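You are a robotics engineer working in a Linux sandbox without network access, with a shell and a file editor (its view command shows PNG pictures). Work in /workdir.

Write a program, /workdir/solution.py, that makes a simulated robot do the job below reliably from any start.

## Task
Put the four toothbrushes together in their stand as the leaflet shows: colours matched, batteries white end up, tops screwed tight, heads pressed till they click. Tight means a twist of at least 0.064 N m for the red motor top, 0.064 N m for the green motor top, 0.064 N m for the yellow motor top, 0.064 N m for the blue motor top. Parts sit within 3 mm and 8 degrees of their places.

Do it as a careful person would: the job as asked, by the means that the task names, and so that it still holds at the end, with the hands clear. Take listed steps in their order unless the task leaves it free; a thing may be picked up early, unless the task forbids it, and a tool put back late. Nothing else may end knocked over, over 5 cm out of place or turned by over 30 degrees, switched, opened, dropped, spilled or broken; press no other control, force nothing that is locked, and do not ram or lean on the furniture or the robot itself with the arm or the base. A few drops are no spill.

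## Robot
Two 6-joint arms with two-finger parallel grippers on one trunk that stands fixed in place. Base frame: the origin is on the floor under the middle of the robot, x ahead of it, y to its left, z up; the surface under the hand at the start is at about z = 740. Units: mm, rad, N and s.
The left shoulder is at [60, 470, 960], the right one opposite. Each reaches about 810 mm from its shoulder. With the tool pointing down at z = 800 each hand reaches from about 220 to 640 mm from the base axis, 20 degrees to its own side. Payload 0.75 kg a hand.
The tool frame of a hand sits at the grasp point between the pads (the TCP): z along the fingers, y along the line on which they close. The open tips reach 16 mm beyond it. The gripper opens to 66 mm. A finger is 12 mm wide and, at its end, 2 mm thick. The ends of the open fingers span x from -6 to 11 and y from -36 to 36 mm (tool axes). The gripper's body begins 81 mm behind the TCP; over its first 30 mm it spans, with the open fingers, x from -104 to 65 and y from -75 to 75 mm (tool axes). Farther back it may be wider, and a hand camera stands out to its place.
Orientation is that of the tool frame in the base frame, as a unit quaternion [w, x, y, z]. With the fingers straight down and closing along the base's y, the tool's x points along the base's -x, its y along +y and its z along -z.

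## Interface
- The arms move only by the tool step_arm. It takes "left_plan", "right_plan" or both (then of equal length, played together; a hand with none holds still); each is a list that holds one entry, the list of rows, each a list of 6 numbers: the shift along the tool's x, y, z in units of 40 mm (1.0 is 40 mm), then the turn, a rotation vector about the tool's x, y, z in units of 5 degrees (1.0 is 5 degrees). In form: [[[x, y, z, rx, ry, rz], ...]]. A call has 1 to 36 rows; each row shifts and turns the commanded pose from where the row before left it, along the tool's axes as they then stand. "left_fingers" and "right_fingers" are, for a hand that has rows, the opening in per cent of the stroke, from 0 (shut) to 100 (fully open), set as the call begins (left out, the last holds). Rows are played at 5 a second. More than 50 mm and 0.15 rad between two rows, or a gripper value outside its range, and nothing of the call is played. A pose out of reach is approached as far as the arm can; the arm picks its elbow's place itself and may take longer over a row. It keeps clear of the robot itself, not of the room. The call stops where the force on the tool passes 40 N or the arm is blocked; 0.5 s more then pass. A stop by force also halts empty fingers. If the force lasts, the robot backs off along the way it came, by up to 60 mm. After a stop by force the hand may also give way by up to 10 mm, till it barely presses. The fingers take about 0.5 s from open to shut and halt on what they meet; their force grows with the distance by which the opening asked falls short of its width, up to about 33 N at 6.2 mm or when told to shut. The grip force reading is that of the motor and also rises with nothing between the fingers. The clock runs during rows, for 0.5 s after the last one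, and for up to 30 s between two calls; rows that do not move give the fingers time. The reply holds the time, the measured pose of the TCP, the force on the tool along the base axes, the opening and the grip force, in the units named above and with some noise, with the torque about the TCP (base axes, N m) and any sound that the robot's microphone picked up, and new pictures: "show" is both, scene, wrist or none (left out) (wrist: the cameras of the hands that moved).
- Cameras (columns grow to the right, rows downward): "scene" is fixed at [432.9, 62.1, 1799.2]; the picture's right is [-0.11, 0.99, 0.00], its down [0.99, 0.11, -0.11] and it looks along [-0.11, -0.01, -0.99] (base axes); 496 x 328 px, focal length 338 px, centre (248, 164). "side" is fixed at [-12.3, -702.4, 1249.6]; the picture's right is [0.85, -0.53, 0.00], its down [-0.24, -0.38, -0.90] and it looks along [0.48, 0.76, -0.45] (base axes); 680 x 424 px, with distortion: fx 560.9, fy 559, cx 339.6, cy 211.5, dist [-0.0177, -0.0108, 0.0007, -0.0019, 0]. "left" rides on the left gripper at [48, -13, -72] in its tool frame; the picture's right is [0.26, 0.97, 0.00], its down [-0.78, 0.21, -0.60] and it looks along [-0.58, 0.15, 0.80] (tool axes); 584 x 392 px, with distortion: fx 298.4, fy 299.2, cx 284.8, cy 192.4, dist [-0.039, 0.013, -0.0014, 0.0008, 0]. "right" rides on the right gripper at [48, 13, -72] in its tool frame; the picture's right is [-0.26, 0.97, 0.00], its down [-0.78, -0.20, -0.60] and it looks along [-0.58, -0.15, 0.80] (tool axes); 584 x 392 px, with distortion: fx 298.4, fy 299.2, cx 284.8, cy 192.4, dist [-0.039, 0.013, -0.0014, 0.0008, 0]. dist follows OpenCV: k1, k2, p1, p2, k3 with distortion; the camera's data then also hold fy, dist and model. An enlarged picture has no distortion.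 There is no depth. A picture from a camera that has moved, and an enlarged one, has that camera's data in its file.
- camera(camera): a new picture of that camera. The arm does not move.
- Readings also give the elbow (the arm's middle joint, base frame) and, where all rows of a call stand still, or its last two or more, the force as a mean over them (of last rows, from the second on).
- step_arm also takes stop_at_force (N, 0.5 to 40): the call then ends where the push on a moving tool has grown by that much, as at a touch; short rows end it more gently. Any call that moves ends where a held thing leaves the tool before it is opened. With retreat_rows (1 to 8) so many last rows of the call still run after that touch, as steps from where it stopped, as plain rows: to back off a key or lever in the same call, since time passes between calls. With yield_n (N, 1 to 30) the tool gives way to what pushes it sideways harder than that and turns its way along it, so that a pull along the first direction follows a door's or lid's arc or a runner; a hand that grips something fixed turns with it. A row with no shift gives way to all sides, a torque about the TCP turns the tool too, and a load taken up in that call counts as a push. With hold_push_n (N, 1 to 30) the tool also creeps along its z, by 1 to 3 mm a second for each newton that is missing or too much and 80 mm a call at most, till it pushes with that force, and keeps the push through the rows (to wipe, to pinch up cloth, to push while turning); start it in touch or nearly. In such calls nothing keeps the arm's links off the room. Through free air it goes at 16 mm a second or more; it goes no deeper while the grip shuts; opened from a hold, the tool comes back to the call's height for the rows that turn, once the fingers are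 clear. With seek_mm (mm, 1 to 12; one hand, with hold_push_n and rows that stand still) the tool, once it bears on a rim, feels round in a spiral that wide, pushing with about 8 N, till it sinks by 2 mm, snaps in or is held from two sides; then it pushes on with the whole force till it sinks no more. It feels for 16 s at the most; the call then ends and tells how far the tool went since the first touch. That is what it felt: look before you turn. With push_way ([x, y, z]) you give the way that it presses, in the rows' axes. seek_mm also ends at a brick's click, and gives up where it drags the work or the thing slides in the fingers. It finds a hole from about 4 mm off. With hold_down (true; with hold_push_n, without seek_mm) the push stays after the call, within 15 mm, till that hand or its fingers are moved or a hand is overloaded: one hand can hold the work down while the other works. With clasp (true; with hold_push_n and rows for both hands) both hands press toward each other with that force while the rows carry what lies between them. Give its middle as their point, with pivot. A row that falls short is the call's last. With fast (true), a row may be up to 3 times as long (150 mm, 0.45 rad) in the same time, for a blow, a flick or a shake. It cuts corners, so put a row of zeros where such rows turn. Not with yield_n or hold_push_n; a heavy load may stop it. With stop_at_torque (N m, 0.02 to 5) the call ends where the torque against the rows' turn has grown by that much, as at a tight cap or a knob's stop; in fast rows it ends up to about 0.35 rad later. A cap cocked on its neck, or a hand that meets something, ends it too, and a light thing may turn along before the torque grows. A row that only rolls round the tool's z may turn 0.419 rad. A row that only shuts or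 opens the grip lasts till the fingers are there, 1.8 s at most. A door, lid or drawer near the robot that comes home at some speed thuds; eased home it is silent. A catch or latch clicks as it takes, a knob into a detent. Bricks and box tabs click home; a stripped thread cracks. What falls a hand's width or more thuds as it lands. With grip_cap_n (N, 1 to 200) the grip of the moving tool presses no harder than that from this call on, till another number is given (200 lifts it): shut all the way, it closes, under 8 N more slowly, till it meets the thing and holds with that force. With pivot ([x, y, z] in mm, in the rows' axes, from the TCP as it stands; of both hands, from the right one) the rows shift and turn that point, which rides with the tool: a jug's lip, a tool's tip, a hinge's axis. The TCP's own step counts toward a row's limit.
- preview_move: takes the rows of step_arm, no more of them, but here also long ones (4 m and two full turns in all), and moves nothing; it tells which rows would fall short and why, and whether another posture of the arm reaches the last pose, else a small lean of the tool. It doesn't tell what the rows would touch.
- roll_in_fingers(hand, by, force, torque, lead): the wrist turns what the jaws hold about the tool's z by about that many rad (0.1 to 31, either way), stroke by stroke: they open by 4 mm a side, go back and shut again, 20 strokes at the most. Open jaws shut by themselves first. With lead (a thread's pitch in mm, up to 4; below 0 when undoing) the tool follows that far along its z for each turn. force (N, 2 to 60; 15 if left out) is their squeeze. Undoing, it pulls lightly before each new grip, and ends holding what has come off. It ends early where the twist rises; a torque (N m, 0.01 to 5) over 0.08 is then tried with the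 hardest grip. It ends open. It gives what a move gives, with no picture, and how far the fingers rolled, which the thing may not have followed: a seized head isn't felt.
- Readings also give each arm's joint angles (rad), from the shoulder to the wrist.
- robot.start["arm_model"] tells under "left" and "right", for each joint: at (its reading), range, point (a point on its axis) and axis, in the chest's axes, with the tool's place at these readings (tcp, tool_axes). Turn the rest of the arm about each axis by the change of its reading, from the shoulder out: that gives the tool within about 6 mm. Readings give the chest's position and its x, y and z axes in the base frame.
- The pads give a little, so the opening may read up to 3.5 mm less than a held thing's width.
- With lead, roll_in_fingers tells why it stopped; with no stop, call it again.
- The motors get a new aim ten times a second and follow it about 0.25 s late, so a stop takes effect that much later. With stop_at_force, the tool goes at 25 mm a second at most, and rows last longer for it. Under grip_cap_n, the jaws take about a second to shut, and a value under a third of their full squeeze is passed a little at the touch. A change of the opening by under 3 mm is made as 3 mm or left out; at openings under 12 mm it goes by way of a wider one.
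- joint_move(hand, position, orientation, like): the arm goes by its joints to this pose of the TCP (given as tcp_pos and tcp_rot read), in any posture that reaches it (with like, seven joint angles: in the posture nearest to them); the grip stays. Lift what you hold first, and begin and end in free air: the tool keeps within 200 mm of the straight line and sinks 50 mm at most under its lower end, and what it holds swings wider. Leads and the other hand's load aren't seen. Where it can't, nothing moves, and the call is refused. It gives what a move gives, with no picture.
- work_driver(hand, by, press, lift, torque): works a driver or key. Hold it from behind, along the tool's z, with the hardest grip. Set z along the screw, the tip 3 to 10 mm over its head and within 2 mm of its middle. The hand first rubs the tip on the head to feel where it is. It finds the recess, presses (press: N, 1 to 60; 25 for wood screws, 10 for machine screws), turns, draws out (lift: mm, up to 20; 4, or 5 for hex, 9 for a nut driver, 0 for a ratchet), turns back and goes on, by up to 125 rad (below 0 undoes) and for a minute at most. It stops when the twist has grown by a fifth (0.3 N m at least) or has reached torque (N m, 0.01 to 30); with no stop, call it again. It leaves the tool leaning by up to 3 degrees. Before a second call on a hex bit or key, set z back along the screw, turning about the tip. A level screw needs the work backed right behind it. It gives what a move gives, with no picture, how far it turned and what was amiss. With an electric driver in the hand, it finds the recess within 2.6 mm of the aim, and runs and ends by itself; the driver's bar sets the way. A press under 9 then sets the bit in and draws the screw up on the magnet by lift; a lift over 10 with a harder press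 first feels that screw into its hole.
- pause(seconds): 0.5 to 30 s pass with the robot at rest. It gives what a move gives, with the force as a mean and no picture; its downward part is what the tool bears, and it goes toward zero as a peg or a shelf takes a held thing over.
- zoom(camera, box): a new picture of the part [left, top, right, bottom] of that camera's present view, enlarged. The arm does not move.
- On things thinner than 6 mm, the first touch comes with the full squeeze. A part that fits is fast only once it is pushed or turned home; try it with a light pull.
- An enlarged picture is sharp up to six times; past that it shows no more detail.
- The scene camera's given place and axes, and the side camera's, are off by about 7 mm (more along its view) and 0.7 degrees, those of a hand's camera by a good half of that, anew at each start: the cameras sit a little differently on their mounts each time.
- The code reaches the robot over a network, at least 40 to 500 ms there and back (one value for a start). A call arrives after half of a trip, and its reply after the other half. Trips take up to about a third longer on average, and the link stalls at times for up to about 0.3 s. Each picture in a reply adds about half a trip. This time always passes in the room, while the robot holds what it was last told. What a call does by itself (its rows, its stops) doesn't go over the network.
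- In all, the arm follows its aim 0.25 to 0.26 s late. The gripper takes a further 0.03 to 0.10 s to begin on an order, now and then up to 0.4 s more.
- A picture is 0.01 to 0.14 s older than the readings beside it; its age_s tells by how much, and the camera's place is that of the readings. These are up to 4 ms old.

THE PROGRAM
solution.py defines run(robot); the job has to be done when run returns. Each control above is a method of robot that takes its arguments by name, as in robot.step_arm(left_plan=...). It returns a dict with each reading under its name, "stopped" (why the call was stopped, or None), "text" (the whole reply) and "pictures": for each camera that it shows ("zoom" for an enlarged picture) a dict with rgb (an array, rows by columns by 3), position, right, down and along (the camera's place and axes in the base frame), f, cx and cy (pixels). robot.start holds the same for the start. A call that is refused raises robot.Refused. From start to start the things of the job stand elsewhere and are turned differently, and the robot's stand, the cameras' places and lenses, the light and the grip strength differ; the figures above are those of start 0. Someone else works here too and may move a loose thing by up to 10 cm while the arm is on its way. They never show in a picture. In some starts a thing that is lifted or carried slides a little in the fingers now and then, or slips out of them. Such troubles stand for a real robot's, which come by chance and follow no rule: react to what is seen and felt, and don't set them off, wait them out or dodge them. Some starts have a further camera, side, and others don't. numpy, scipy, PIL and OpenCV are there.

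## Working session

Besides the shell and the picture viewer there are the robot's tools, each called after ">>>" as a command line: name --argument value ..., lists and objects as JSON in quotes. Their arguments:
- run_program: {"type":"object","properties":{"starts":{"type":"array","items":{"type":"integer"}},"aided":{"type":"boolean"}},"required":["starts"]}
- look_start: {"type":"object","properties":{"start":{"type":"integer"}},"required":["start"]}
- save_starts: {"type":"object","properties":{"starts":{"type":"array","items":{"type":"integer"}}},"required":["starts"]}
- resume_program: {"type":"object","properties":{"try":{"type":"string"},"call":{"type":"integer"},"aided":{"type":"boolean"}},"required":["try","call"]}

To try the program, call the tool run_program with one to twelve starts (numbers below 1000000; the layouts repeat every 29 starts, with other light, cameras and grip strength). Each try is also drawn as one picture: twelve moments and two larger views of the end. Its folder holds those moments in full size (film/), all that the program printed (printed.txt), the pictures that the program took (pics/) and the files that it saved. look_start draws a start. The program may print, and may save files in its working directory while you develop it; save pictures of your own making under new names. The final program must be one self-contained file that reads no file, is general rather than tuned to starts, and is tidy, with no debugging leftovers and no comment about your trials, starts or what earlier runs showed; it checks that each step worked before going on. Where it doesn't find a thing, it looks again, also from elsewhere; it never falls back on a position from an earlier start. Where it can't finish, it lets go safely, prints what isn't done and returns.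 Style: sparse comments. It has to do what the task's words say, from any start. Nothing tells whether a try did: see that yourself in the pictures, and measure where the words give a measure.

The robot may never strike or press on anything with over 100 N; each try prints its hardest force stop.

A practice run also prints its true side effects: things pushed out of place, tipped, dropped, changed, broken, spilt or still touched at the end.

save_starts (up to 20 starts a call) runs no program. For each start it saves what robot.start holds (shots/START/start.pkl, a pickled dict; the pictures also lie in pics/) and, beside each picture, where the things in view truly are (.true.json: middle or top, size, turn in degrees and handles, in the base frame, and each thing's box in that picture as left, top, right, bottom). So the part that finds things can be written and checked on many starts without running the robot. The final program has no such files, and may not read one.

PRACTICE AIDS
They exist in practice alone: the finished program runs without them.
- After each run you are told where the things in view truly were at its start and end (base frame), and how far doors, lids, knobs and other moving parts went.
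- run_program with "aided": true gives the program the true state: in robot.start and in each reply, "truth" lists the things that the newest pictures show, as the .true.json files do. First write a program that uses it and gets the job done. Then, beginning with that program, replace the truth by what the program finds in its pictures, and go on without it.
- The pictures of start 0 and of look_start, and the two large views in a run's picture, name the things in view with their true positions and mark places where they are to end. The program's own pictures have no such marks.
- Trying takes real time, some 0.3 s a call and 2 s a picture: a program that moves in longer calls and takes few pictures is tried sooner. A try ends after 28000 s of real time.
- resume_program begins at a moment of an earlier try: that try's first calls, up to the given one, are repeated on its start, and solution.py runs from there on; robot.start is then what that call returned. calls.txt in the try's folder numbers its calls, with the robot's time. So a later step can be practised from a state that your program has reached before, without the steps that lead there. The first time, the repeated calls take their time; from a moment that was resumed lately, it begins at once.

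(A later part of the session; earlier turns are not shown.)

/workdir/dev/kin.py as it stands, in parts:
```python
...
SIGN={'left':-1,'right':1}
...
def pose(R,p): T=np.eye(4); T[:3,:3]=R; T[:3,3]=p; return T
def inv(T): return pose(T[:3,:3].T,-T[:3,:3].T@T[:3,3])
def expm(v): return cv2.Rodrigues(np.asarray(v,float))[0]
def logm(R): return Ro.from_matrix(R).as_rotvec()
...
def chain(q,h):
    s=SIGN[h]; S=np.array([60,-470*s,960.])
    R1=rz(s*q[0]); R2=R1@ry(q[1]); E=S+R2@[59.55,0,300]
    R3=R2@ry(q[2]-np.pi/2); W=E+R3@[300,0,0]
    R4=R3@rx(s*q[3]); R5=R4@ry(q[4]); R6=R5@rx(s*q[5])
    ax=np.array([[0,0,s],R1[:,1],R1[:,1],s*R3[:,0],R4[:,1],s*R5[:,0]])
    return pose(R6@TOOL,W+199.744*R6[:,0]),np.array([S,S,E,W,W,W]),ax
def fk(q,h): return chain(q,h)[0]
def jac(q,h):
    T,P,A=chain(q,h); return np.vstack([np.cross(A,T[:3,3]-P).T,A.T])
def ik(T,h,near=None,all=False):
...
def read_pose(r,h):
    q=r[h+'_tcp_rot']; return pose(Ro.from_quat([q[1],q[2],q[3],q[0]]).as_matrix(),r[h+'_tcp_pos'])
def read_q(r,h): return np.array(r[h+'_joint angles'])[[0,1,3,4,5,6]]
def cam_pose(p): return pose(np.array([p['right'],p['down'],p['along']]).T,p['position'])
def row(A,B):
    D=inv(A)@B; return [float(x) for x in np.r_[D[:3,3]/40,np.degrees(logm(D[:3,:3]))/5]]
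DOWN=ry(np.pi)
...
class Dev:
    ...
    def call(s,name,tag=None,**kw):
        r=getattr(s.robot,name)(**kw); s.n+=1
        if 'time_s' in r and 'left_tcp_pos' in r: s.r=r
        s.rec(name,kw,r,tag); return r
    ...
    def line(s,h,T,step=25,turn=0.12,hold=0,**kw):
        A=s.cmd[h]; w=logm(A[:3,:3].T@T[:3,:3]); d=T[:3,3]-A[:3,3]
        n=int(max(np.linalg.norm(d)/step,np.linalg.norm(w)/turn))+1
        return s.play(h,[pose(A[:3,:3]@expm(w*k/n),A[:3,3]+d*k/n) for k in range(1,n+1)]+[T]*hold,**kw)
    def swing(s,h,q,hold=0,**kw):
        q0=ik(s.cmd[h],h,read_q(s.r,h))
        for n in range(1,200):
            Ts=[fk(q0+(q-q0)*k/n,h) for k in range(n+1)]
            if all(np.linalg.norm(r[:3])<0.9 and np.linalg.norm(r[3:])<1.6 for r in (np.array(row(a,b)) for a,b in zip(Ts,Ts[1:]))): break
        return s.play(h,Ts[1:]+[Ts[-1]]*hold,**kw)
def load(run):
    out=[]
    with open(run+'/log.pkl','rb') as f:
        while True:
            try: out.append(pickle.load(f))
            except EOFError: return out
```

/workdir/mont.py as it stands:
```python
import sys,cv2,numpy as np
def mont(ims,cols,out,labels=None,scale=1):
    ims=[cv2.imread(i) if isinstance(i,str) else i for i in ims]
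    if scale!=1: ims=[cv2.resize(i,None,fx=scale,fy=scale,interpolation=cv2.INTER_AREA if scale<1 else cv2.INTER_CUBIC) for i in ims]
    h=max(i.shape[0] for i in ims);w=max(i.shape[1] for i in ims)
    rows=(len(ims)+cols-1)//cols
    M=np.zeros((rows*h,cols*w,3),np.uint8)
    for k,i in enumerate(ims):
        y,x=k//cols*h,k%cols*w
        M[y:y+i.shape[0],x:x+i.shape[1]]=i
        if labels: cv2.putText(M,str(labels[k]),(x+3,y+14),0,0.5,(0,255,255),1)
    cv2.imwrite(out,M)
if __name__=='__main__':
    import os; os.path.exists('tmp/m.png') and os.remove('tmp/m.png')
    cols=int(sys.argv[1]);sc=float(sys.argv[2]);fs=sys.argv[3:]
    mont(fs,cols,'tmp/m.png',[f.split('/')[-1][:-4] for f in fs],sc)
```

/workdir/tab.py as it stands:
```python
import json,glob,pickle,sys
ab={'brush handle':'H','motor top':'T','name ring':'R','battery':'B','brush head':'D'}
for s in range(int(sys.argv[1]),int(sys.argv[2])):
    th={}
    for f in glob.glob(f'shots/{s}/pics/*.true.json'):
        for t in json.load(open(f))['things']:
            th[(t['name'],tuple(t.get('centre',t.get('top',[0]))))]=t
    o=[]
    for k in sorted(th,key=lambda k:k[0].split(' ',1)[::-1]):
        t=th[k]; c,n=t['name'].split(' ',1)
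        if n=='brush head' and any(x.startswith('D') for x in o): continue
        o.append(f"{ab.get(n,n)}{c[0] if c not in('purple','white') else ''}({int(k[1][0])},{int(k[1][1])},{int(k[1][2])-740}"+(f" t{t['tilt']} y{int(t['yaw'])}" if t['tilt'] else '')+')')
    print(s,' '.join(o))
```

View /workdir/tmp/m.png

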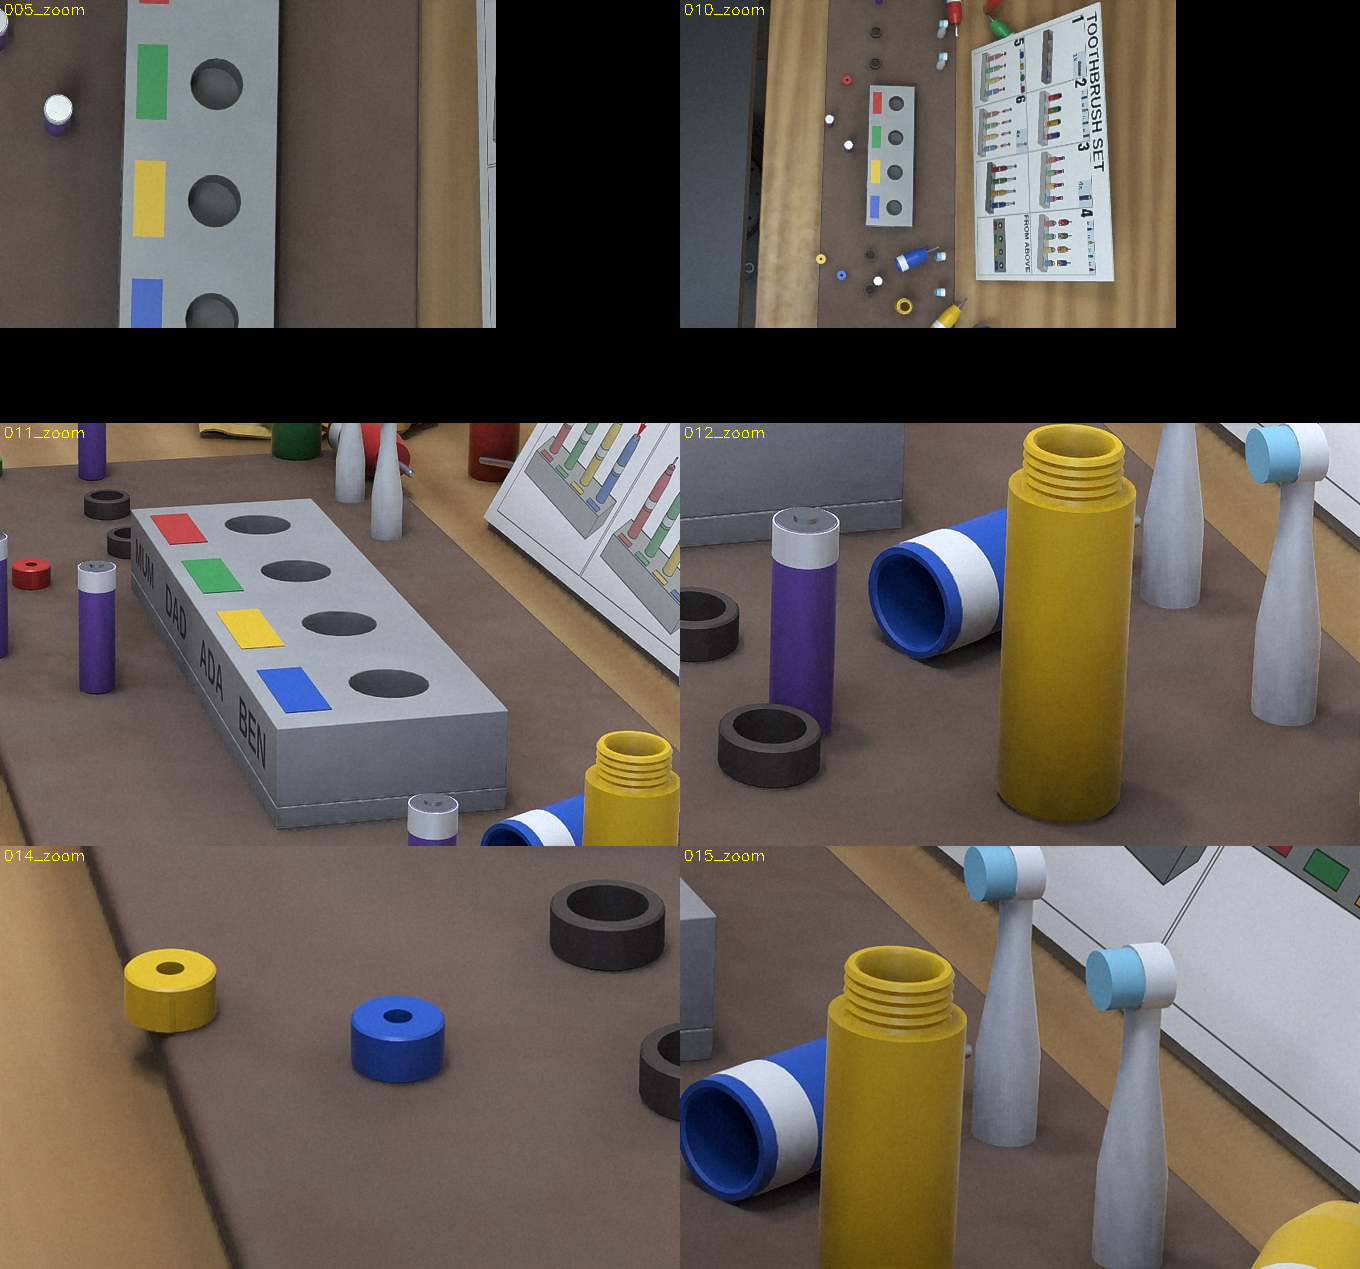

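```bash
cd /workdir
cat > dev/vis0.py <<'E'
from kin import *
import json
class View:
    def __init__(s,pic):
        rgb=pic['rgb']; s.f=pic['f']; s.c=np.array([pic['cx'],pic['cy']])-0.5
        if 'dist' in pic:
            K=np.array([[s.f,0,s.c[0]],[0,pic['fy'],s.c[1]],[0,0,1]]); N=K.copy(); N[1,1]=s.f
            m=cv2.initUndistortRectifyMap(K,np.array(pic['dist'],float),None,N,rgb.shape[1::-1],cv2.CV_32FC1)
            rgb=cv2.remap(rgb,*m,cv2.INTER_CUBIC,borderMode=cv2.BORDER_REPLICATE)
        s.raw=rgb; s.img=cv2.GaussianBlur(rgb.astype(np.float32),(0,0),0.7); s.T0=cam_pose(pic)
        U,_,V=np.linalg.svd(s.T0[:3,:3]); s.T0[:3,:3]=U@V; s.T=s.T0.copy()
        s.H,s.W=rgb.shape[:2]
        hsv=cv2.cvtColor(s.img/255,cv2.COLOR_RGB2HSV); s.hsv=hsv; s.maps={}
    def map(s,name):
        if name not in s.maps:
            h,sa,v=cv2.split(s.hsv)
            if name=='light': m=np.log(v+0.05)
            elif name=='dark': m=-np.log(v+0.05)
            elif name=='grey': m=np.clip((0.27-sa)/0.1,0,1)*np.clip((v-0.2)/0.1,0,1)
            else:
                h0,w,s0={'red':(0,18,.45),'green':(130,30,.35),'blue':(222,20,.35),'yellow':(46,11,.5)}[name]
                d=np.abs((h-h0+180)%360-180)
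                m=np.clip((w-d)/5+.5,0,1)*np.clip((sa-s0)/0.15+.5,0,1)*np.clip((v-0.1)/0.05,0,1)
            s.maps[name]=m.astype(np.float32)
        return s.maps[name]
    def proj(s,X,T=None):
        T=s.T if T is None else T
        v=(X-T[:3,3])@T[:3,:3]; return v[...,:2]/np.maximum(v[...,2:],1)*s.f+s.c
    def at(s,img,uv): return cv2.remap(img,uv.astype(np.float32),None,cv2.INTER_LINEAR)
    def back(s,u,z):
        d=s.T[:3,:3]@np.r_[(np.array(u)-s.c)/s.f,1]; return s.T[:3,3]+d*(z-s.T[2,3])/d[2]
def loadpic(f):
    p=json.load(open(f[:-4]+'.json')); p['rgb']=cv2.imread(f)[:,:,::-1].copy(); return p
def rect(x0,x1,y0,y1,z,step=4):
    P=[];N=[]
    for a,b,n in [((x0,y0),(x1,y0),(0,-1)),((x1,y0),(x1,y1),(1,0)),((x0,y1),(x1,y1),(0,1)),((x0,y0),(x0,y1),(-1,0))]:
        k=STEPS.setdefault((round(x0/8),round(y0/8),round(x1/8),a==(x0,y0),n,step),max(2,int(np.hypot(a[0]-b[0],a[1]-b[1])/step))) if 0 else step[0 if a[1]==b[1] else 1]
        t=(np.arange(k)+1)/(k+1)
        P.append(np.c_[a[0]+(b[0]-a[0])*t,a[1]+(b[1]-a[1])*t,np.full(k,z)]); N.append(np.tile([*n,0],(k,1)))
    return np.vstack(P),np.vstack(N).astype(float)
def circ(x,y,z,r,k=24):
    a=np.arange(k)*2*np.pi/k; N=np.c_[np.cos(a),np.sin(a),0*a]; return N*r+[x,y,z],N
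def find(v,uv,n,names,w):
    t=np.arange(-w-3,w+3.01,1.0); S=uv[:,None]+t[None,:,None]*n[:,None]
    F=np.zeros(S.shape[:2],np.float32)
    for k in set(names): m=names==k; F[m]=v.at(v.map(k),S[m])
    d=(F[:,2:-4]+F[:,1:-5]*.6-F[:,4:-2]-F[:,5:-1]*.6)/1.6
    j=np.argmax(d*np.exp(-.5*(t[3:-3]/w)**2),1); st=d[np.arange(len(j)),j]; t0=t[3:-3][j]
    for _ in range(2):
        u=np.arange(-2.5,2.6,.5); C=v.at(v.img,uv[:,None]+(t0[:,None]+u)[...,None]*n[:,None])
        a,b=C[:,0],C[:,-1]; al=np.einsum('ntc,nc->nt',C-b[:,None],a-b)/(((a-b)**2).sum(1)[:,None]+1e-6)
        t0=t0+np.clip((np.clip(al,0,1).sum(1)-.5)*.5-2.5,-1,1)
    e=uv+t0[:,None]*n
    ok=(st>0.13)&(e>4).all(1)&(e<[v.W-5,v.H-5]).all(1)&(np.minimum(a.max(1),b.max(1))>32)
    return t0,ok
def normals(v,X,N,T=None):
    uv=v.proj(X,T); tg=v.proj(X+np.cross(N,[0,0,1])*.1,T)-uv; n=np.c_[tg[:,1],-tg[:,0]]; n/=np.linalg.norm(n,axis=1)[:,None]+1e-12
    n*=np.sign(((v.proj(X+N*.1,T)-uv)*n).sum(1))[:,None]; return uv,n
E
cat > tmp/a.py <<'E'
import sys; sys.path.insert(0,'/workdir/dev')
from vis0 import *
np.set_printoptions(precision=1,suppress=True)
v=View(loadpic('runs/006_start58/pics/010_zoom.png'))
for n,u,z in [('hole',(216,103),780),('hole',(214,207),780),('c',(190,86),780),('c',(235,87),780),('c',(233,226),780),('c',(186,225),780),('bat 350,21',(168,145),800),('bat 315,66',(149,119),800),('bat 407,-212',(198,281),800),('ring344,148',(167,80),759),('ring 308,-177',(141,259),759),('blk',(195,63),758),('blk',(195,32),758),('blk',(190,255),758),('blk',(190,289),758),('matx',(146,100),750),('matx',(275,120),750)]: print(n,v.back(u,z))
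v=View(loadpic('runs/004_start0/pics/007_zoom.png'))
for n,u,z in [('mat',(38,172),750),('mat',(452,68),750),('mat',(443,208),750),('ring344,148',(339,78),759),('ring 347,319',(444,92),759),('ring 345,-204',(123,56),759),('leaf',(105,205),742),('leaf',(367,227),742)]: print(n,v.back(u,z))
E
python3 tmp/a.py
```

```text
hole [439.  113.4 780. ]
hole [435.4 -74.6 780. ]
c [392.  144.4 780. ]
c [473.4 143.6 780. ]
c [ 468.6 -107.5  780. ]
c [ 386.3 -106.8  780. ]
bat 350,21 [353.1  31.6 800. ]
bat 315,66 [319.  78. 800.]
bat 407,-212 [ 406.6 -203.4  800. ]
ring344,148 [350.5 160.8 759. ]
ring 308,-177 [ 308.  -166.1  759. ]
blk [401.9 194.2 758. ]
blk [401.7 254.  758. ]
blk [ 394.5 -157.9  758. ]
blk [ 394.8 -217.1  758. ]
matx [312.3 124.7 750. ]
matx [549.6  90.  750. ]
mat [ 546.4 -319.7  750. ]
mat [307.5 328.5 750. ]
mat [533. 332. 750.]
ring344,148 [344.4 145.7 759. ]
ring 347,319 [348.7 316.5 759. ]
ring 345,-204 [ 346.5 -206.8  759. ]
leaf [ 587.6 -207.6  742. ]
leaf [576.7 215.2 742. ]
```

```bash
cd /workdir; cat > dev/ba.py <<'E'
import sys; sys.path.insert(0,'/workdir/dev'); sys.path.insert(0,'/workdir')
from vis0 import *
from mont import mont
import glob
np.set_printoptions(precision=2,suppress=True,linewidth=160)
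COL=['blue','yellow','green','red']
names=['a','b','hx','r','l0','l1','lw','mx0','mx1','my','H','ldz']
P0=np.array([125,40,7,13.5,-34,-18,20,-118,118,325,30,0.3]); PITCH=62.
def model(p):
    a,b,hx,r,l0,l1,lw,mx0,mx1,my,H,ldz=p; out=[]; z=750+H
    for i,c in enumerate(COL):
        y=(i-1.5)*PITCH
        out.append((*rect(l0,l1,y-lw,y+lw,z+ldz,(4,9)),c,0)); out.append((*circ(hx,y,z,r),'dark',1))
    out.append((*rect(-b,b,-a,a,z,(14,40)),'light',2)); out.append((*rect(mx0,mx1,-my,my,750,(24,60)),'dark',3))
    return np.vstack([o[0] for o in out])+[428,8,0],np.vstack([o[1] for o in out]),np.concatenate([[o[2]]*len(o[0]) for o in out]),np.concatenate([[o[3]]*len(o[0]) for o in out])
def bump(T,d): return pose(T[:3,:3]@expm(d[3:]),T[:3,3]+T[:3,:3]@d[:3])
def coarse(v):
    pts={c:np.array([[428-26+dx,8+(i-1.5)*PITCH+dy,780] for dx in(-5,5) for dy in(-15,0,15)]) for i,c in enumerate(COL)}
    pts['grey']=np.array([[428+dx,8+dy*PITCH,780] for dx in(-26,0,30) for dy in(-1.95,-1,0,1,1.95)]+[[428+30,8+dy*PITCH,780] for dy in(-1.5,-.5,.5,1.5)])
    g=np.arange(-50,51,2.); G=np.stack(np.meshgrid(g,g),-1).reshape(-1,1,2); best=(-1,)
    for ro in np.radians(np.arange(-6,7,2)):
        T=bump(v.T0,np.array([0,0,0,0,0,ro])); sc=0
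        for c,X in pts.items(): sc=sc+v.at(cv2.GaussianBlur(v.map(c),(0,0),2),v.proj(X,T)[None]+G).sum(1)
        if sc.max()>best[0]: best=(sc.max(),T,G[sc.argmax(),0])
    X=np.vstack(list(pts.values())); uv=v.proj(X,best[1])+best[2]; T=best[1]
    for _ in range(3):
        r=(uv-v.proj(X,T)).ravel(); J=np.array([(v.proj(X,bump(T,np.r_[0,0,0,e*1e-4]))-v.proj(X,T)).ravel()/1e-4 for e in np.eye(3)]).T
        T=bump(T,np.r_[0,0,0,np.linalg.lstsq(J,r,rcond=None)[0]])
    v.T=T
def lin(v,p,w,shape=False):
    X,N,nm,grp=model(p); uv,n=normals(v,X,N); t,ok=find(v,uv,n,nm,w)
    ok&=((X-v.T[:3,3])@v.T[:3,2]>30)&~((grp==3)&(((v.T[:3,3]-X)*N).sum(1)>-20))
    J=np.array([((v.proj(X,bump(v.T,e))-uv)*n).sum(1)/e.sum() for e in np.diag([1e-2]*3+[1e-5]*3)]).T
    K=np.array([((v.proj(model(p+e)[0])-uv)*n).sum(1)/1e-2 for e in np.eye(len(p))*1e-2]).T if shape else None
    v.dbg=(uv,t,n,ok,grp); return t[ok],J[ok],(K[ok] if shape else None)
def fit(v,p):
    for w,sg in((10,4),(7,2.5),(5,1.5),(3,.8),(3,.5),(2,.4)):
        t,J,_=lin(v,p,w); d=np.zeros(6)
        for _ in range(5):
            W=1/(1+((t-J@d)/sg)**2)**2/sg**2; d=np.linalg.solve(J.T@(J*W[:,None])+np.diag([1/25]*3+[400]*3),J.T@(W*t))
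        v.T=bump(v.T,d)
def draw(v):
    im=v.raw[:,:,::-1].copy(); uv,t,n,ok,g=v.dbg
    for u,k,o in zip(uv,t,ok):
        if o: cv2.circle(im,tuple(np.round(u).astype(int)),1,(0,255,0) if abs(k)<.6 else (0,0,255),-1)
    return im
if __name__=='__main__':
    V=[]
    for run,h in(('runs/006_start0','left'),('runs/006_start29','right')):
        L=[l for l in load(run)[1:] if h in l['r']['pictures']]; fs=sorted(glob.glob(f'{run}/pics/*_{h}.png'))[1:]
        for l,f in zip(L,fs):
            v=View(loadpic(f)); v.l=l; v.h=h; coarse(v); fit(v,P0); v.maps={}; V.append(v)
    p=P0.copy()
    for it in range(4):
        A=np.eye(len(p))*1e-2; b=np.zeros(len(p))
        for v in V:
            fit(v,p); t,J,K=lin(v,p,4,True); W=1/(1+(t/[2,1.,.6,.5][it])**2)**2; v.maps={}
            if np.median(abs(t))>.6: continue
            Hi=np.linalg.inv(J.T@(J*W[:,None])); B=K.T@(J*W[:,None])
            A+=K.T@(K*W[:,None])-B@Hi@B.T; b+=K.T@(W*t)-B@Hi@J.T@(W*t)
        p+=np.linalg.solve(A,b); print({k:round(float(x),2) for k,x in zip(names,p)})
    out=[]
    for v in V:
        fit(v,p); t,J,_=lin(v,p,3); W=1/(1+(t/.5)**2)**2; v.maps={}
        out.append(dict(h=v.h,T=v.T,T0=v.T0,l=v.l,info=J.T@(J*W[:,None]),med=np.median(abs(t)),n=len(t)))
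    print(np.array([o['med'] for o in out])); pickle.dump(out,open('tmp/cal.pkl','wb'))
    mont([draw(V[i]) for i in(0,5,11,40)],2,'tmp/m.png')
E
time python3 dev/ba.py
```

```text
{'a': 124.99, 'b': 40.07, 'hx': 7.93, 'r': 13.61, 'l0': -33.98, 'l1': -18.03, 'lw': 20.0, 'mx0': -119.44, 'mx1': 118.13, 'my': 322.2, 'H': 33.12, 'ldz': 0.47}
{'a': 125.0, 'b': 40.04, 'hx': 8.01, 'r': 13.66, 'l0': -33.94, 'l1': -18.0, 'lw': 20.0, 'mx0': -120.2, 'mx1': 119.55, 'my': 324.22, 'H': 36.23, 'ldz': 0.48}
{'a': 125.0, 'b': 40.03, 'hx': 8.02, 'r': 13.66, 'l0': -33.94, 'l1': -17.99, 'lw': 20.0, 'mx0': -120.41, 'mx1': 120.14, 'my': 325.24, 'H': 37.34, 'ldz': 0.5}
{'a': 125.0, 'b': 40.03, 'hx': 8.02, 'r': 13.66, 'l0': -33.94, 'l1': -17.99, 'lw': 20.0, 'mx0': -120.45, 'mx1': 120.3, 'my': 325.46, 'H': 37.63, 'ldz': 0.5}
[0.1  0.07 0.07 0.08 0.09 0.1  0.11 0.08 0.07 0.12 0.07 0.08 0.07 0.09 0.07 0.07 0.08 0.1  0.1  0.09 0.07 0.08 0.11 0.11 0.59 0.07 0.07 0.07 0.07 0.1  0.09
 0.06 0.1  0.06 0.1  0.07 0.08 0.08 0.1  0.12 0.09 0.08 0.08 0.09 0.08 0.1  0.1  0.08 0.09 0.08 0.08 0.07 0.1  0.12 0.08 0.06 0.1  0.09 0.07 0.16 0.09 0.08
 0.07 0.09 0.09 0.08 0.09 0.08]
real	0m13.640s
user	0m13.099s
sys	0m0.873s
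```

View /workdir/tmp/m.png

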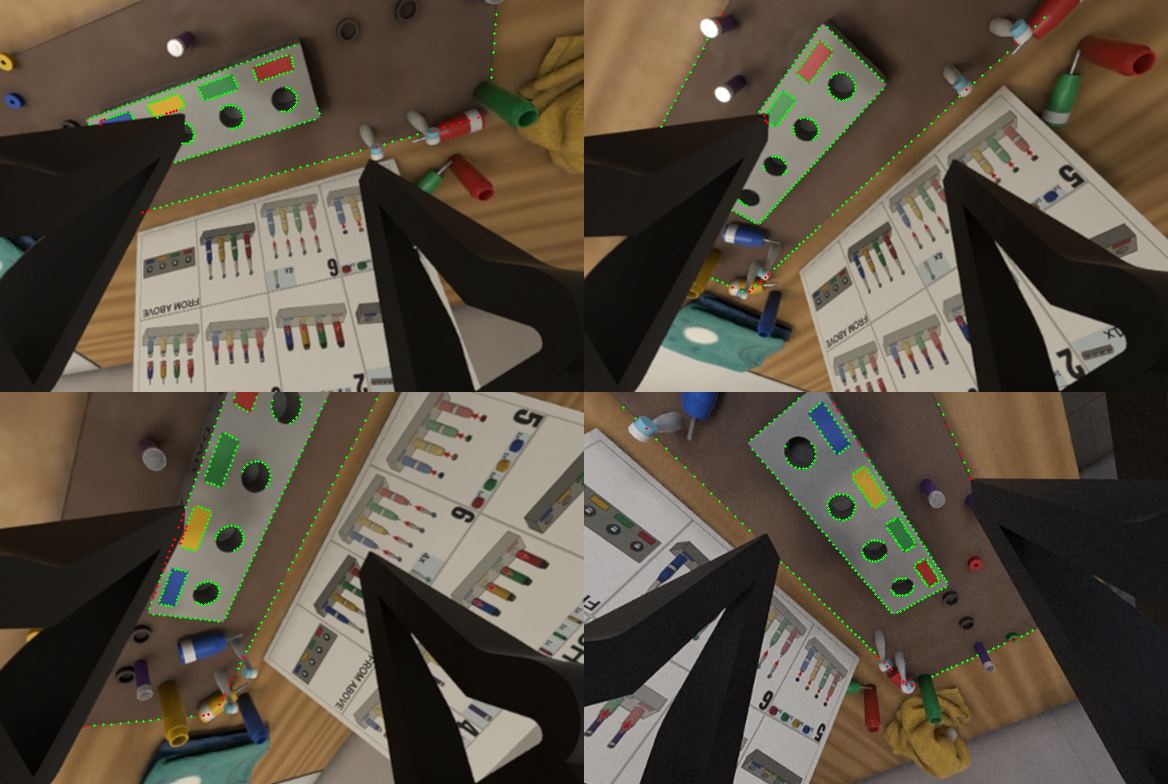

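```bash
cd /workdir; cat > dev/kfit.py <<'E'
import sys; sys.path.insert(0,'/workdir/dev')
from kin import *
from scipy.optimize import least_squares
np.set_printoptions(precision=2,suppress=True,linewidth=170)
D=pickle.load(open('/workdir/tmp/cal.pkl','rb'))
def bump(T,d): return pose(T[:3,:3]@expm(d[3:]),T[:3,3]+T[:3,:3]@d[:3])
def grav(q,h):
    T,P,A=chain(q,h); tau=np.zeros(6)
    for m,c,k in((0.8,P[1]+(P[2]-P[1])*.7,2),(0.8,(P[2]+P[3])/2,3),(0.9,T[:3,:3]@[-8,0,-105]+T[:3,3],6)):
        for j in range(k): tau[j]+=np.cross(c-P[j],[0,0,-9.81*m])@A[j]/1000
    return tau
def run(h,use,verbose=False):
    S=[d for d in D if d['h']==h]; prev=None; X=[]
    for d in S:
        Tr=read_pose(d['l']['r'],h); q=ik(Tr,h,read_q(d['l']['r'],h)); d['C']=inv(Tr)@d['T0']
        d['q']=q; d['dir']=np.sign(q-prev) if prev is not None else 0*q; d['dq']=q-prev if prev is not None else 0*q; prev=q; d['g']=grav(q,h)
    S=[d for d in S[1:] if d['med']<.2]
    C=S[0]['C'].copy(); C[:3,3]=np.mean([d['C'][:3,3] for d in S],0); C[:3,:3]=Ro.from_matrix([d['C'][:3,:3] for d in S]).mean().as_matrix()
    if verbose: print('C std',np.std([d['C'][:3,3] for d in S],0))
    B=dict(off=lambda d:np.ones(6),grav=lambda d:d['g'],dir=lambda d:d['dir'],gs=lambda d:np.tanh(d['g']/.05),gain=lambda d:d['q']-[.7,.3,1.3,0,1.2,.5],sin=lambda d:np.sin(d['q']),cos=lambda d:np.cos(d['q']))
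    def err(x,d):
        dq=sum(np.radians(x[12+6*i:18+6*i])*B[k](d) for i,k in enumerate(use))
        T=pose(expm(np.radians(x[3:6])),x[:3])@fk(d['q']+dq,h)@bump(C,np.r_[x[6:9],np.radians(x[9:12])]); E=inv(d['T'])@T
        return np.r_[E[:3,3],logm(E[:3,:3])],T
    def res(x):
        o=[]
        for d in S:
            cov=np.linalg.inv(d['info'])*.3**2+np.diag([.4**2]*3+[.0015**2]*3)
            o.append(np.linalg.solve(np.linalg.cholesky(cov),err(x,d)[0]))
        return np.r_[np.concatenate(o),x[:3]/5,x[3:6]/.01,x[6:9]/4,x[9:12]/.5,x[12:]/3]
    s=least_squares(res,np.zeros(12+6*len(use)),loss='soft_l1',f_scale=2); x=s.x
    E=np.array([err(x,d)[0] for d in S]); E[:,3:]*=57.3
    Et=np.array([(err(x,d)[1]@inv(C))[:3,3]-(d['T']@inv(C))[:3,3] for d in S])
    print(h,use,'cost %.0f'%s.cost,'rms',E.std(0),'tcp',Et.std(0))
    if verbose:
        print(' world',x[:3],'cam',x[6:12])
        for i,k in enumerate(use): print(' ',k,x[12+6*i:18+6*i])
if __name__=='__main__':
  for h in SIGN:
    for use in(['off'],['off','grav'],['off','grav','dir'],['off','grav','gs']): run(h,use)
    run(h,['off','grav','dir','gs'],True); run(h,['off','grav','dir','gs','gain'],True)
E
time python3 dev/kfit.py
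```

```text
Traceback (most recent call last):
  File "/workdir/dev/kfit.py", line 40, in <module>
    for use in(['off'],['off','grav'],['off','grav','dir'],['off','grav','gs']): run(h,use)
                                                                                 ~~~^^^^^^^
  File "/workdir/dev/kfit.py", line 16, in run
    d['q']=q; d['dir']=np.sign(q-prev) if prev is not None else 0*q; d['dq']=q-prev if prev is not None else 0*q; prev=q; d['g']=grav(q,h)
                               ~^~~~~
TypeError: unsupported operand type(s) for -: 'NoneType' and 'float'

real	0m0.299s
user	0m0.465s
sys	0m0.021s
```

```bash
cd /workdir; sed -i "s/q=ik(Tr,h,read_q(d\['l'\]\['r'\],h)); /q=read_q(d['l']['r'],h); F=fk(q,h); d['e']=np.r_[Tr[:3,3]-F[:3,3],57.3*logm(Tr[:3,:3]@F[:3,:3].T)]; /" dev/kfit.py; sed -i "s/    if verbose: print('C std'/    if verbose: print('fk-vs-read',np.std([d['e'] for d in S],0),'C std'/" dev/kfit.py; time python3 dev/kfit.py
```

```text
left ['off'] cost 48 rms [0.37 0.41 0.31 0.07 0.06 0.05] tcp [0.34 0.31 0.4 ]
left ['off', 'grav'] cost 47 rms [0.37 0.4  0.3  0.07 0.06 0.04] tcp [0.34 0.32 0.4 ]
left ['off', 'grav', 'dir'] cost 47 rms [0.37 0.4  0.3  0.07 0.06 0.04] tcp [0.33 0.32 0.4 ]
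left ['off', 'grav', 'gs'] cost 47 rms [0.37 0.41 0.3  0.07 0.06 0.04] tcp [0.34 0.32 0.4 ]
fk-vs-read [0.29 0.26 0.45 0.08 0.06 0.07] C std [0.28 0.27 0.18]
left ['off', 'grav', 'dir', 'gs'] cost 47 rms [0.37 0.4  0.3  0.07 0.06 0.04] tcp [0.34 0.32 0.4 ]
 world [ 3.3  -0.28  3.23] cam [ 3.63 -0.07 -8.56 -0.11 -0.01  0.  ]
  off [ 0.14  0.03  0.01 -0.48  0.04 -1.97]
  grav [ 0.    0.    0.01  0.1  -0.04  0.27]
  dir [-0.   -0.01  0.    0.01 -0.01  0.  ]
  gs [ 0.    0.03  0.01 -0.    0.01 -0.07]
fk-vs-read [0.29 0.26 0.45 0.08 0.06 0.07] C std [0.28 0.27 0.18]
left ['off', 'grav', 'dir', 'gs', 'gain'] cost 45 rms [0.37 0.38 0.29 0.07 0.06 0.04] tcp [0.32 0.32 0.39]
 world [ 3.37 -0.42  3.23] cam [ 3.64 -0.27 -8.21 -0.1  -0.    0.01]
  off [ 0.12  0.15 -0.09 -0.48  0.07 -1.96]
  grav [-0.   -0.04  0.07 -0.14 -0.1   0.29]
  dir [-0.   -0.01  0.    0.01 -0.   -0.01]
  gs [-0.    0.15 -0.09  0.    0.   -0.06]
  gain [ 0.1   0.28  0.02 -0.17 -0.03  0.03]
right ['off'] cost 117 rms [0.61 0.57 0.42 0.11 0.12 0.11] tcp [0.51 0.44 0.49]
right ['off', 'grav'] cost 94 rms [0.56 0.56 0.46 0.1  0.09 0.08] tcp [0.57 0.4  0.5 ]
right ['off', 'grav', 'dir'] cost 90 rms [0.55 0.57 0.44 0.1  0.09 0.07] tcp [0.56 0.35 0.51]
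right ['off', 'grav', 'gs'] cost 94 rms [0.56 0.56 0.45 0.1  0.09 0.09] tcp [0.56 0.39 0.5 ]
fk-vs-read [0.32 0.23 0.34 0.06 0.07 0.05] C std [0.75 0.78 0.5 ]
right ['off', 'grav', 'dir', 'gs'] cost 89 rms [0.54 0.56 0.44 0.1  0.09 0.08] tcp [0.55 0.35 0.52]
 world [ 3.47 -3.6   1.6 ] cam [ 1.34  5.25  1.45 -0.36 -0.18 -0.19]
  off [-1.44  0.01  0.15  4.55 -0.18 -1.03]
  grav [-0.   -0.01 -0.02 -0.46 -0.17 -0.57]
  dir [ 0.    0.01 -0.01  0.01 -0.03  0.04]
  gs [ 0.    0.01  0.15  0.03 -0.01 -0.09]
fk-vs-read [0.32 0.23 0.34 0.06 0.07 0.05] C std [0.75 0.78 0.5 ]
right ['off', 'grav', 'dir', 'gs', 'gain'] cost 85 rms [0.52 0.51 0.45 0.1  0.09 0.07] tcp [0.51 0.33 0.52]
 world [ 3.76 -3.56  1.44] cam [ 1.38  4.89  2.14 -0.36 -0.19 -0.19]
  off [-1.46 -0.34  0.49  4.54 -0.08 -1.  ]
  grav [ 0.    0.07 -0.19 -0.4  -0.08 -0.88]
  dir [-0.    0.01 -0.    0.01 -0.02  0.04]
  gs [-0.   -0.34  0.49  0.01 -0.01 -0.1 ]
  gain [ 0.2  -0.35  0.    0.01 -0.07  0.02]
real	0m31.840s
user	0m36.309s
sys	0m0.036s
```

```bash
cd /workdir; cat > tmp/a.py <<'E'
import sys; sys.path.insert(0,'/workdir/dev')
from kfit import *
import kfit
def newton(q,T,h,w):
    q0=q.copy()
    for _ in range(3):
        F=fk(q,h); e=np.r_[T[:3,3]-F[:3,3],logm(T[:3,:3]@F[:3,:3].T)]; W=np.array(w); J=jac(q,h)*W[:,None]
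        q=q+np.linalg.solve(J.T@J+np.eye(6)/3e-4**2*wq,J.T@(e*W)+(q0-q)/3e-4**2*wq)
    return q
orig=kfit.read_q
for h in SIGN:
    S=[d for d in D if d['h']==h]
    Cs=[inv(read_pose(d['l']['r'],h))@d['T0'] for d in S]
    C=pose(Ro.from_matrix([c[:3,:3] for c in Cs]).mean().as_matrix(),np.mean([c[:3,3] for c in Cs],0))
    print(h,'Crot std',np.std([logm(C[:3,:3].T@c[:3,:3]) for c in Cs],0)*57.3)
    byid={id(d['l']['r']):d for d in S}
    wq=1; kfit.read_q=lambda r,h:newton(orig(r,h),read_pose(r,h),h,[1/.1]*3+[1/6e-4]*3); run(h,['off','grav'])
    wq=1e-4; kfit.read_q=lambda r,h:newton(orig(r,h),byid[id(r)]['T0']@inv(C),h,[1/.1]*3+[1/1e-4]*3); run(h,['off','grav'])
    # servo model
    A=[];prev=None
    for d in S:
        r=d['l']['r']; q=orig(r,h); qc=ik(d['l']['cmd'][h],h,q)
        if qc is None: continue
        tau=jac(q,h).T@np.r_[np.array(r[h+'_wrist_force'])/1000,r[h+'_wrist_torque']]
        if prev is not None: A.append(np.r_[q-qc,np.sign(qc-prev),grav(q,h),tau,qc-prev])
        prev=qc
    A=np.array(A)
    for j in range(6):
        m=abs(A[:,24+j])>.05; y=A[m,j]*1000
        X=np.c_[np.ones(m.sum()),A[m,6+j],A[m,12+j]]; c=np.linalg.lstsq(X,y,rcond=None)[0]
        X2=np.c_[np.ones(m.sum()),A[m,18+j],A[m,12+j]]; c2=np.linalg.lstsq(X2,y,rcond=None)[0]
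        print(j,'mrad: const,dir,grav',c,'res %.2f'%(y-X@c).std(),'| const,tau,grav',c2,'res %.2f'%(y-X2@c2).std(),'g range',A[:,12+j].min().round(2),A[:,12+j].max().round(2))
E
python3 tmp/a.py
```

```text
left Crot std [0.04 0.05 0.04]
left ['off', 'grav'] cost 25 rms [0.27 0.33 0.17 0.06 0.05 0.03] tcp [0.23 0.21 0.23]
left ['off', 'grav'] cost 25 rms [0.28 0.29 0.19 0.06 0.05 0.03] tcp [0.2  0.21 0.21]
0 mrad: const,dir,grav [ 0.31 -2.29  0.  ] res 1.18 | const,tau,grav [0.59 0.04 0.  ] res 2.56 g range 0.0 0.0
1 mrad: const,dir,grav [-22.59 -16.92   4.61] res 7.65 | const,tau,grav [ 5.66 -9.99  2.35] res 13.38 g range 5.19 9.96
2 mrad: const,dir,grav [-77.98   0.42  17.61] res 16.60 | const,tau,grav [-55.48   0.86  11.61] res 16.41 g range 3.16 4.04
3 mrad: const,dir,grav [-0.55 -2.28 -9.26] res 3.79 | const,tau,grav [-0.99  5.1  -3.15] res 4.07 g range -0.53 0.36
4 mrad: const,dir,grav [ 7.88 -1.07 -5.  ] res 8.99 | const,tau,grav [ 7.79 -0.45 -3.22] res 9.00 g range -0.25 0.49
5 mrad: const,dir,grav [-1.13 -2.58 62.66] res 2.99 | const,tau,grav [-1.52 56.43 79.5 ] res 3.61 g range -0.03 0.05
right Crot std [0.04 0.05 0.06]
right ['off', 'grav'] cost 69 rms [0.53 0.48 0.31 0.09 0.08 0.07] tcp [0.46 0.35 0.37]
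right ['off', 'grav'] cost 55 rms [0.49 0.5  0.26 0.08 0.07 0.05] tcp [0.42 0.29 0.39]
0 mrad: const,dir,grav [-0.2 -1.1  0. ] res 2.56 | const,tau,grav [-0.17  0.48  0.  ] res 2.76 g range 0.0 0.0
1 mrad: const,dir,grav [-17.68 -18.58   2.96] res 5.02 | const,tau,grav [58.16 -4.32 -5.58] res 14.73 g range 5.45 10.45
2 mrad: const,dir,grav [ 2.98 -5.23 -0.77] res 9.39 | const,tau,grav [-8.27  1.51  2.07] res 9.72 g range 3.0 4.06
3 mrad: const,dir,grav [ -0.87  -3.48 -13.28] res 2.98 | const,tau,grav [-0.35  4.55 -4.6 ] res 3.97 g range -0.56 0.56
4 mrad: const,dir,grav [ 2.09 -2.12 -8.84] res 6.03 | const,tau,grav [ 1.74 -0.13 -9.33] res 6.38 g range -0.39 0.37
5 mrad: const,dir,grav [ -0.51  -3.32 -81.15] res 4.19 | const,tau,grav [ -1.12  51.44 -25.34] res 5.02 g range -0.05 0.06
```

```bash
cd /workdir; cat > tmp/a.py <<'E'
import sys; sys.path.insert(0,'/workdir/dev')
from kin import *
np.set_printoptions(precision=1,suppress=True,linewidth=170)
for run,h in(('runs/006_start0','left'),('runs/006_start29','right')):
  prev=None
  for l in load(run)[1:16]:
    r=l['r']; T=read_pose(r,h); C=l['cmd'][h]; q=read_q(r,h); qc=ik(C,h,q)
    tau=jac(q,h).T@np.r_[np.array(r[h+'_wrist_force'])/1000,r[h+'_wrist_torque']]
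    if prev is not None: print(T[:3,3]-C[:3,3],(q-qc)*1000,'dq',(qc-prev)*10,'tau',tau,len(l['kw'].get(h+'_plan',[[]])[0]),r['time_s'],[x for x in r['text'].split('\n') if ':' not in x])
    prev=qc
E
python3 tmp/a.py
```

```text
[-3.  -0.2  2. ] [ 5.6 -9.   8.4 -2.  -1.   5.1] dq [-0.3  3.3 -3.2  0.  -0.2 -5.7] tau [ 0.   0.7  2.  -0.   1.4  0. ] 6 5.1 []
[0.3 0.2 0.1] [ 0.1  1.6 -3.  -2.   1.7 -2. ] dq [ 0.8  3.6 -3.8 -0.   0.2  3.6] tau [-0.2  2.6  4.4 -0.1  3.3 -0. ] 6 7.3 []
[-0.5 -1.9  1.2] [  2.5  10.4 -24.2  -2.   13.3   4.8] dq [-0.4  0.6 -1.7  0.   1.1 -0.7] tau [0.5 2.2 3.6 0.1 3.2 0. ] 3 8.9 []
[-0.3 -2.6 -7.1] [ 3.3 23.2 -8.1  5.   3.1  0.6] dq [-3.3 -7.1 14.2  9.  -9.4 -1.4] tau [-0.8  0.2 -2.4  0.4 -1.2 -0. ] 12 12.3 []
[-0.2  1.   1.6] [-1.7 -9.2 11.   2.6 -7.3  1.3] dq [  6.4   5.3 -10.9 -12.2   8.    8.2] tau [-1.1  1.4  3.6  0.2  2.8 -0. ] 12 15.7 []
[  1.4  -2.1 -11.7] [ 0.5 27.8 -9.4  2.   6.  -0.9] dq [ -4.6  -1.8   1.2   3.2   0.5 -16. ] tau [ 0.6 -0.7 -3.4  0.2 -2.7  0. ] 11 18.8 []
[ 2.2 -0.3 -4.7] [-4.4 18.3 -8.9 -0.2  4.9 -6.5] dq [ 0.4 -5.   9.4  1.5 -7.4  2.3] tau [-0.6 -0.3 -2.5 -0.1 -1.3 -0. ] 7 21.2 []
[-0.9  2.2  2.5] [-1.  -8.9  3.5 -5.7  8.2  5.9] dq [ 0.5  1.  -0.1 -0.5 -2.  -4.6] tau [0.3 0.7 2.8 0.1 1.7 0.1] 6 23.4 []
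[-0.  -0.2  0.7] [ 2.1 -0.6 -1.5 -2.3  1.4 -2.3] dq [-0.8  4.5 -6.8  1.5  5.1  3.5] tau [ 0.7  1.3  3.6 -0.2  2.2 -0. ] 7 25.8 []
[-0.8 -1.   1.3] [ 2.6 -0.9 -6.2 -2.5  6.3  1.9] dq [-3.2  3.2 -3.8  3.9  3.5  2. ] tau [ 1.8  1.4  3.1 -0.4  2.5 -0. ] 8 28.4 []
[ -1.6   2.4 -20.5] [-0.3 35.6  3.8  2.   2.  -4.9] dq [ 5.2 -0.8 -0.3 -6.4 -0.4  6.6] tau [ 0.1  2.3  1.5  0.1  0.3 -0. ] 8 30.9 []
[  0.9  -0.5 -17. ] [  0.3  38.7 -10.7  -1.5   8.9  -0.6] dq [ 2.  -0.7 -0.  -4.6  1.1 -8. ] tau [-0.3  1.6  0.5  0.2 -0.6  0. ] 10 33.9 []
[-0.1 -1.2  1. ] [  3.7  41.3 -86.7  -3.   45.7  -4.8] dq [-1.4  2.6 -5.1  4.6  2.1 14.1] tau [ 0.2 -0.1  0.4  0.   0.8  0. ] 14 37.7 []
[  1.9  -3.8 -10.6] [  2.9  33.2 -15.7   0.    4.9   1.1] dq [ -1.8  -6.3   9.1   0.   -2.8 -13.7] tau [-0.2 -0.9 -3.5 -0.1 -2.3  0. ] 11 40.9 []
[ 1.2 -0.1  8.2] [ -1.1 -15.8   0.9  -4.2   0.4   7.4] dq [ 1.3  1.   0.7  0.4 -4.4 -7.9] tau [ 0.3 -2.  -1.7  0.1 -0.4 -0. ] 9 5.0 []
[ 1.  -0.2 -4.9] [-2.9 19.5 -5.1  2.9  6.8 -1.8] dq [-6.9 -3.1  7.3 11.7  1.2 -4. ] tau [-1.5  1.  -1.8  0.4 -1.8 -0. ] 13 8.6 []
[-1.4 -1.2  3.4] [  0.9 -10.8   5.7   2.8   2.8  -3. ] dq [  8.    2.2  -8.4 -14.9   2.9   1.8] tau [-1.1  1.   3.3  0.1  2.2  0. ] 18 12.9 []
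[-1.4  0.2  3. ] [ 4.9 -9.5  7.6 -5.  -3.6 -3.7] dq [-1.5  3.6 -7.9  2.7  4.8  5.3] tau [-0.   0.1  1.2 -0.1  1.6 -0. ] 9 15.5 []
[-1.1  1.4  8.6] [  3.  -13.2  -2.    2.    4.7   3.4] dq [-0.4  1.8  0.9 -0.  -2.6 -5.1] tau [ 0.1 -1.5 -0.7 -0.   0.1  0. ] 6 17.4 []
[ -1.3   1.4 -16.6] [ 3.5 32.8 -6.8 -2.   0.4  2.9] dq [-1.  -2.2  3.9  0.  -1.7 -0.6] tau [-0.1 -0.9 -3.9 -0.1 -3.2  0. ] 4 18.9 []
[ -1.5  -1.6 -16.5] [  1.3  12.2  35.2  -2.  -14.    6.1] dq [ 1.5 -1.4 -1.2 -0.   2.5 -0.9] tau [-0.3  2.2  1.5 -0.1  0.2  0. ] 6 20.8 []
[ 1.1 -1.7 -7.9] [-4.3 16.3  2.6  1.1 -1.5 -7.4] dq [ 1.8 -2.8  7.4 -2.6 -5.4  8.7] tau [ 0.3 -0.5 -3.2 -0.2 -2.   0. ] 8 23.1 []
[-1.1 -0.4  2.3] [ 1.5 -4.  -4.1 -3.7  6.4 -0.4] dq [-4.5  2.4 -6.4  8.4  2.4  6.7] tau [ 1.4  1.5  3.4 -0.5  2.7 -0. ] 14 26.6 []
[-1.2  1.7  8.1] [  3.8 -17.    4.1   0.9  -0.5   0.1] dq [-1.7  2.2  1.8  2.7 -0.2 -6.8] tau [-0.1 -1.  -0.6  0.2  0.1  0. ] 7 28.7 []
[  2.1   1.7 -13.1] [-0.6 31.2 -1.9  9.6 -7.3  1.7] dq [ -1.4  -2.4   1.   -2.3   1.9 -11.8] tau [-1.1 -0.2 -2.7  0.5 -2.4  0. ] 11 31.6 []
[ 0.4 -0.5  3.2] [-1.5 -6.   0.5  3.   1.  -3.1] dq [ 5.3  3.4 -5.5 -6.2  0.1 18. ] tau [-0.3  2.5  3.6 -0.1  2.7 -0. ] 13 35.1 []
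[  0.8  -1.7 -13.4] [-0.7 26.7 -5.1 -7.   3.5 10.6] dq [  1.3  -3.7   7.8  -1.9  -8.3 -13.6] tau [ 0.7  0.4 -2.8  0.1 -1.9  0.1] 15 38.9 []
[  1.5  -1.8 -19.3] [-3.  29.2 10.2 -4.9 -2.8 -2.6] dq [ 1.8 -0.3 -3.  -0.   4.4 18.4] tau [ 0.1  2.5  1.8  0.1  0.3 -0.1] 15 42.6 []
```

```bash
cd /workdir
cat >> dev/kin.py <<'E'
def fine_q(r,h):
    q0=read_q(r,h); T=read_pose(r,h); q=q0.copy(); W=np.array([10]*3+[1/6e-4]*3)
    for _ in range(2):
        F=fk(q,h); e=np.r_[T[:3,3]-F[:3,3],logm(T[:3,:3]@F[:3,:3].T)]; J=jac(q,h)*W[:,None]
        q=q+np.linalg.solve(J.T@J+np.eye(6)/3e-4**2,J.T@(e*W)+(q0-q)/3e-4**2)
    return q
E
cat > solution.py <<'E'
import sys; sys.path.insert(0,'/workdir/dev')
from kin import *
def run(robot):
    D=Dev(robot)
    def both(qs,tag):
        kw={}
        for h in SIGN:
            T=fk(qs[h],h); kw[h+'_plan']=[[row(D.cmd[h],T)]]; D.cmd[h]=T
        D.call('step_arm',tag=(tag,{h:qs[h].copy() for h in qs}),**kw)
    for k,(pl,pr) in enumerate([((440,180,900),(440,-60,900)),((360,330,880),(560,-250,900))]):
        qs={'right':ik(pose(DOWN,pr),'right'),'left':ik(pose(DOWN,pl),'left')}
        for h in qs: D.swing(h,qs[h],hold=2)
        amp=np.array([2,6,4,2,3,3])*1e-3; sg=np.array([1,1,1,1,-1,1])
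        for n,s in ((10,1),(20,-1),(20,1)):
            for i in range(n):
                for h in qs: qs[h]=qs[h]+s*amp*sg
                both(qs,'st')
            for i in range(2): both(qs,'hold')
        for s in (-14,14,-14,14):
            for h in qs: qs[h]=qs[h]+s*amp*sg
            both(qs,'big'); both(qs,'hold'); both(qs,'hold')
E
cat > tmp/a.py <<'E'
import sys; sys.path.insert(0,'/workdir/dev')
from kin import *
runs=sys.argv[1:]
im=np.full((len(runs)*2*260,6*250,3),255,np.uint8)
for a,run in enumerate(runs):
  L=[l for l in load(run) if l['tag']]
  for b,h in enumerate(SIGN):
    qc=np.array([l['tag'][1][h] for l in L]); q=np.array([fine_q(l['r'],h) for l in L]); e=(q-qc)*1000
    for j in range(6):
        y0=(a*2+b)*260+130; sc=[12,3,5,12,8,12][j]
        for k in range(-40,41,5 if sc>6 else 10):
            if abs(k*sc)<125: cv2.line(im,(j*250,y0-k*sc),(j*250+240,y0-k*sc),(220,220,220) if k else (0,0,0)); cv2.putText(im,str(k),(j*250,y0-k*sc),0,.35,(0,0,0))
        for i,l in enumerate(L): cv2.circle(im,(int(j*250+20+i*220/len(L)),int(y0-np.clip(e[i,j]*sc,-128,128))),1,{'st':(255,0,0),'hold':(0,160,0),'big':(0,0,255)}[l['tag'][0]],-1)
cv2.imwrite('tmp/m.png',im)
E
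```

```text
(no output)
```

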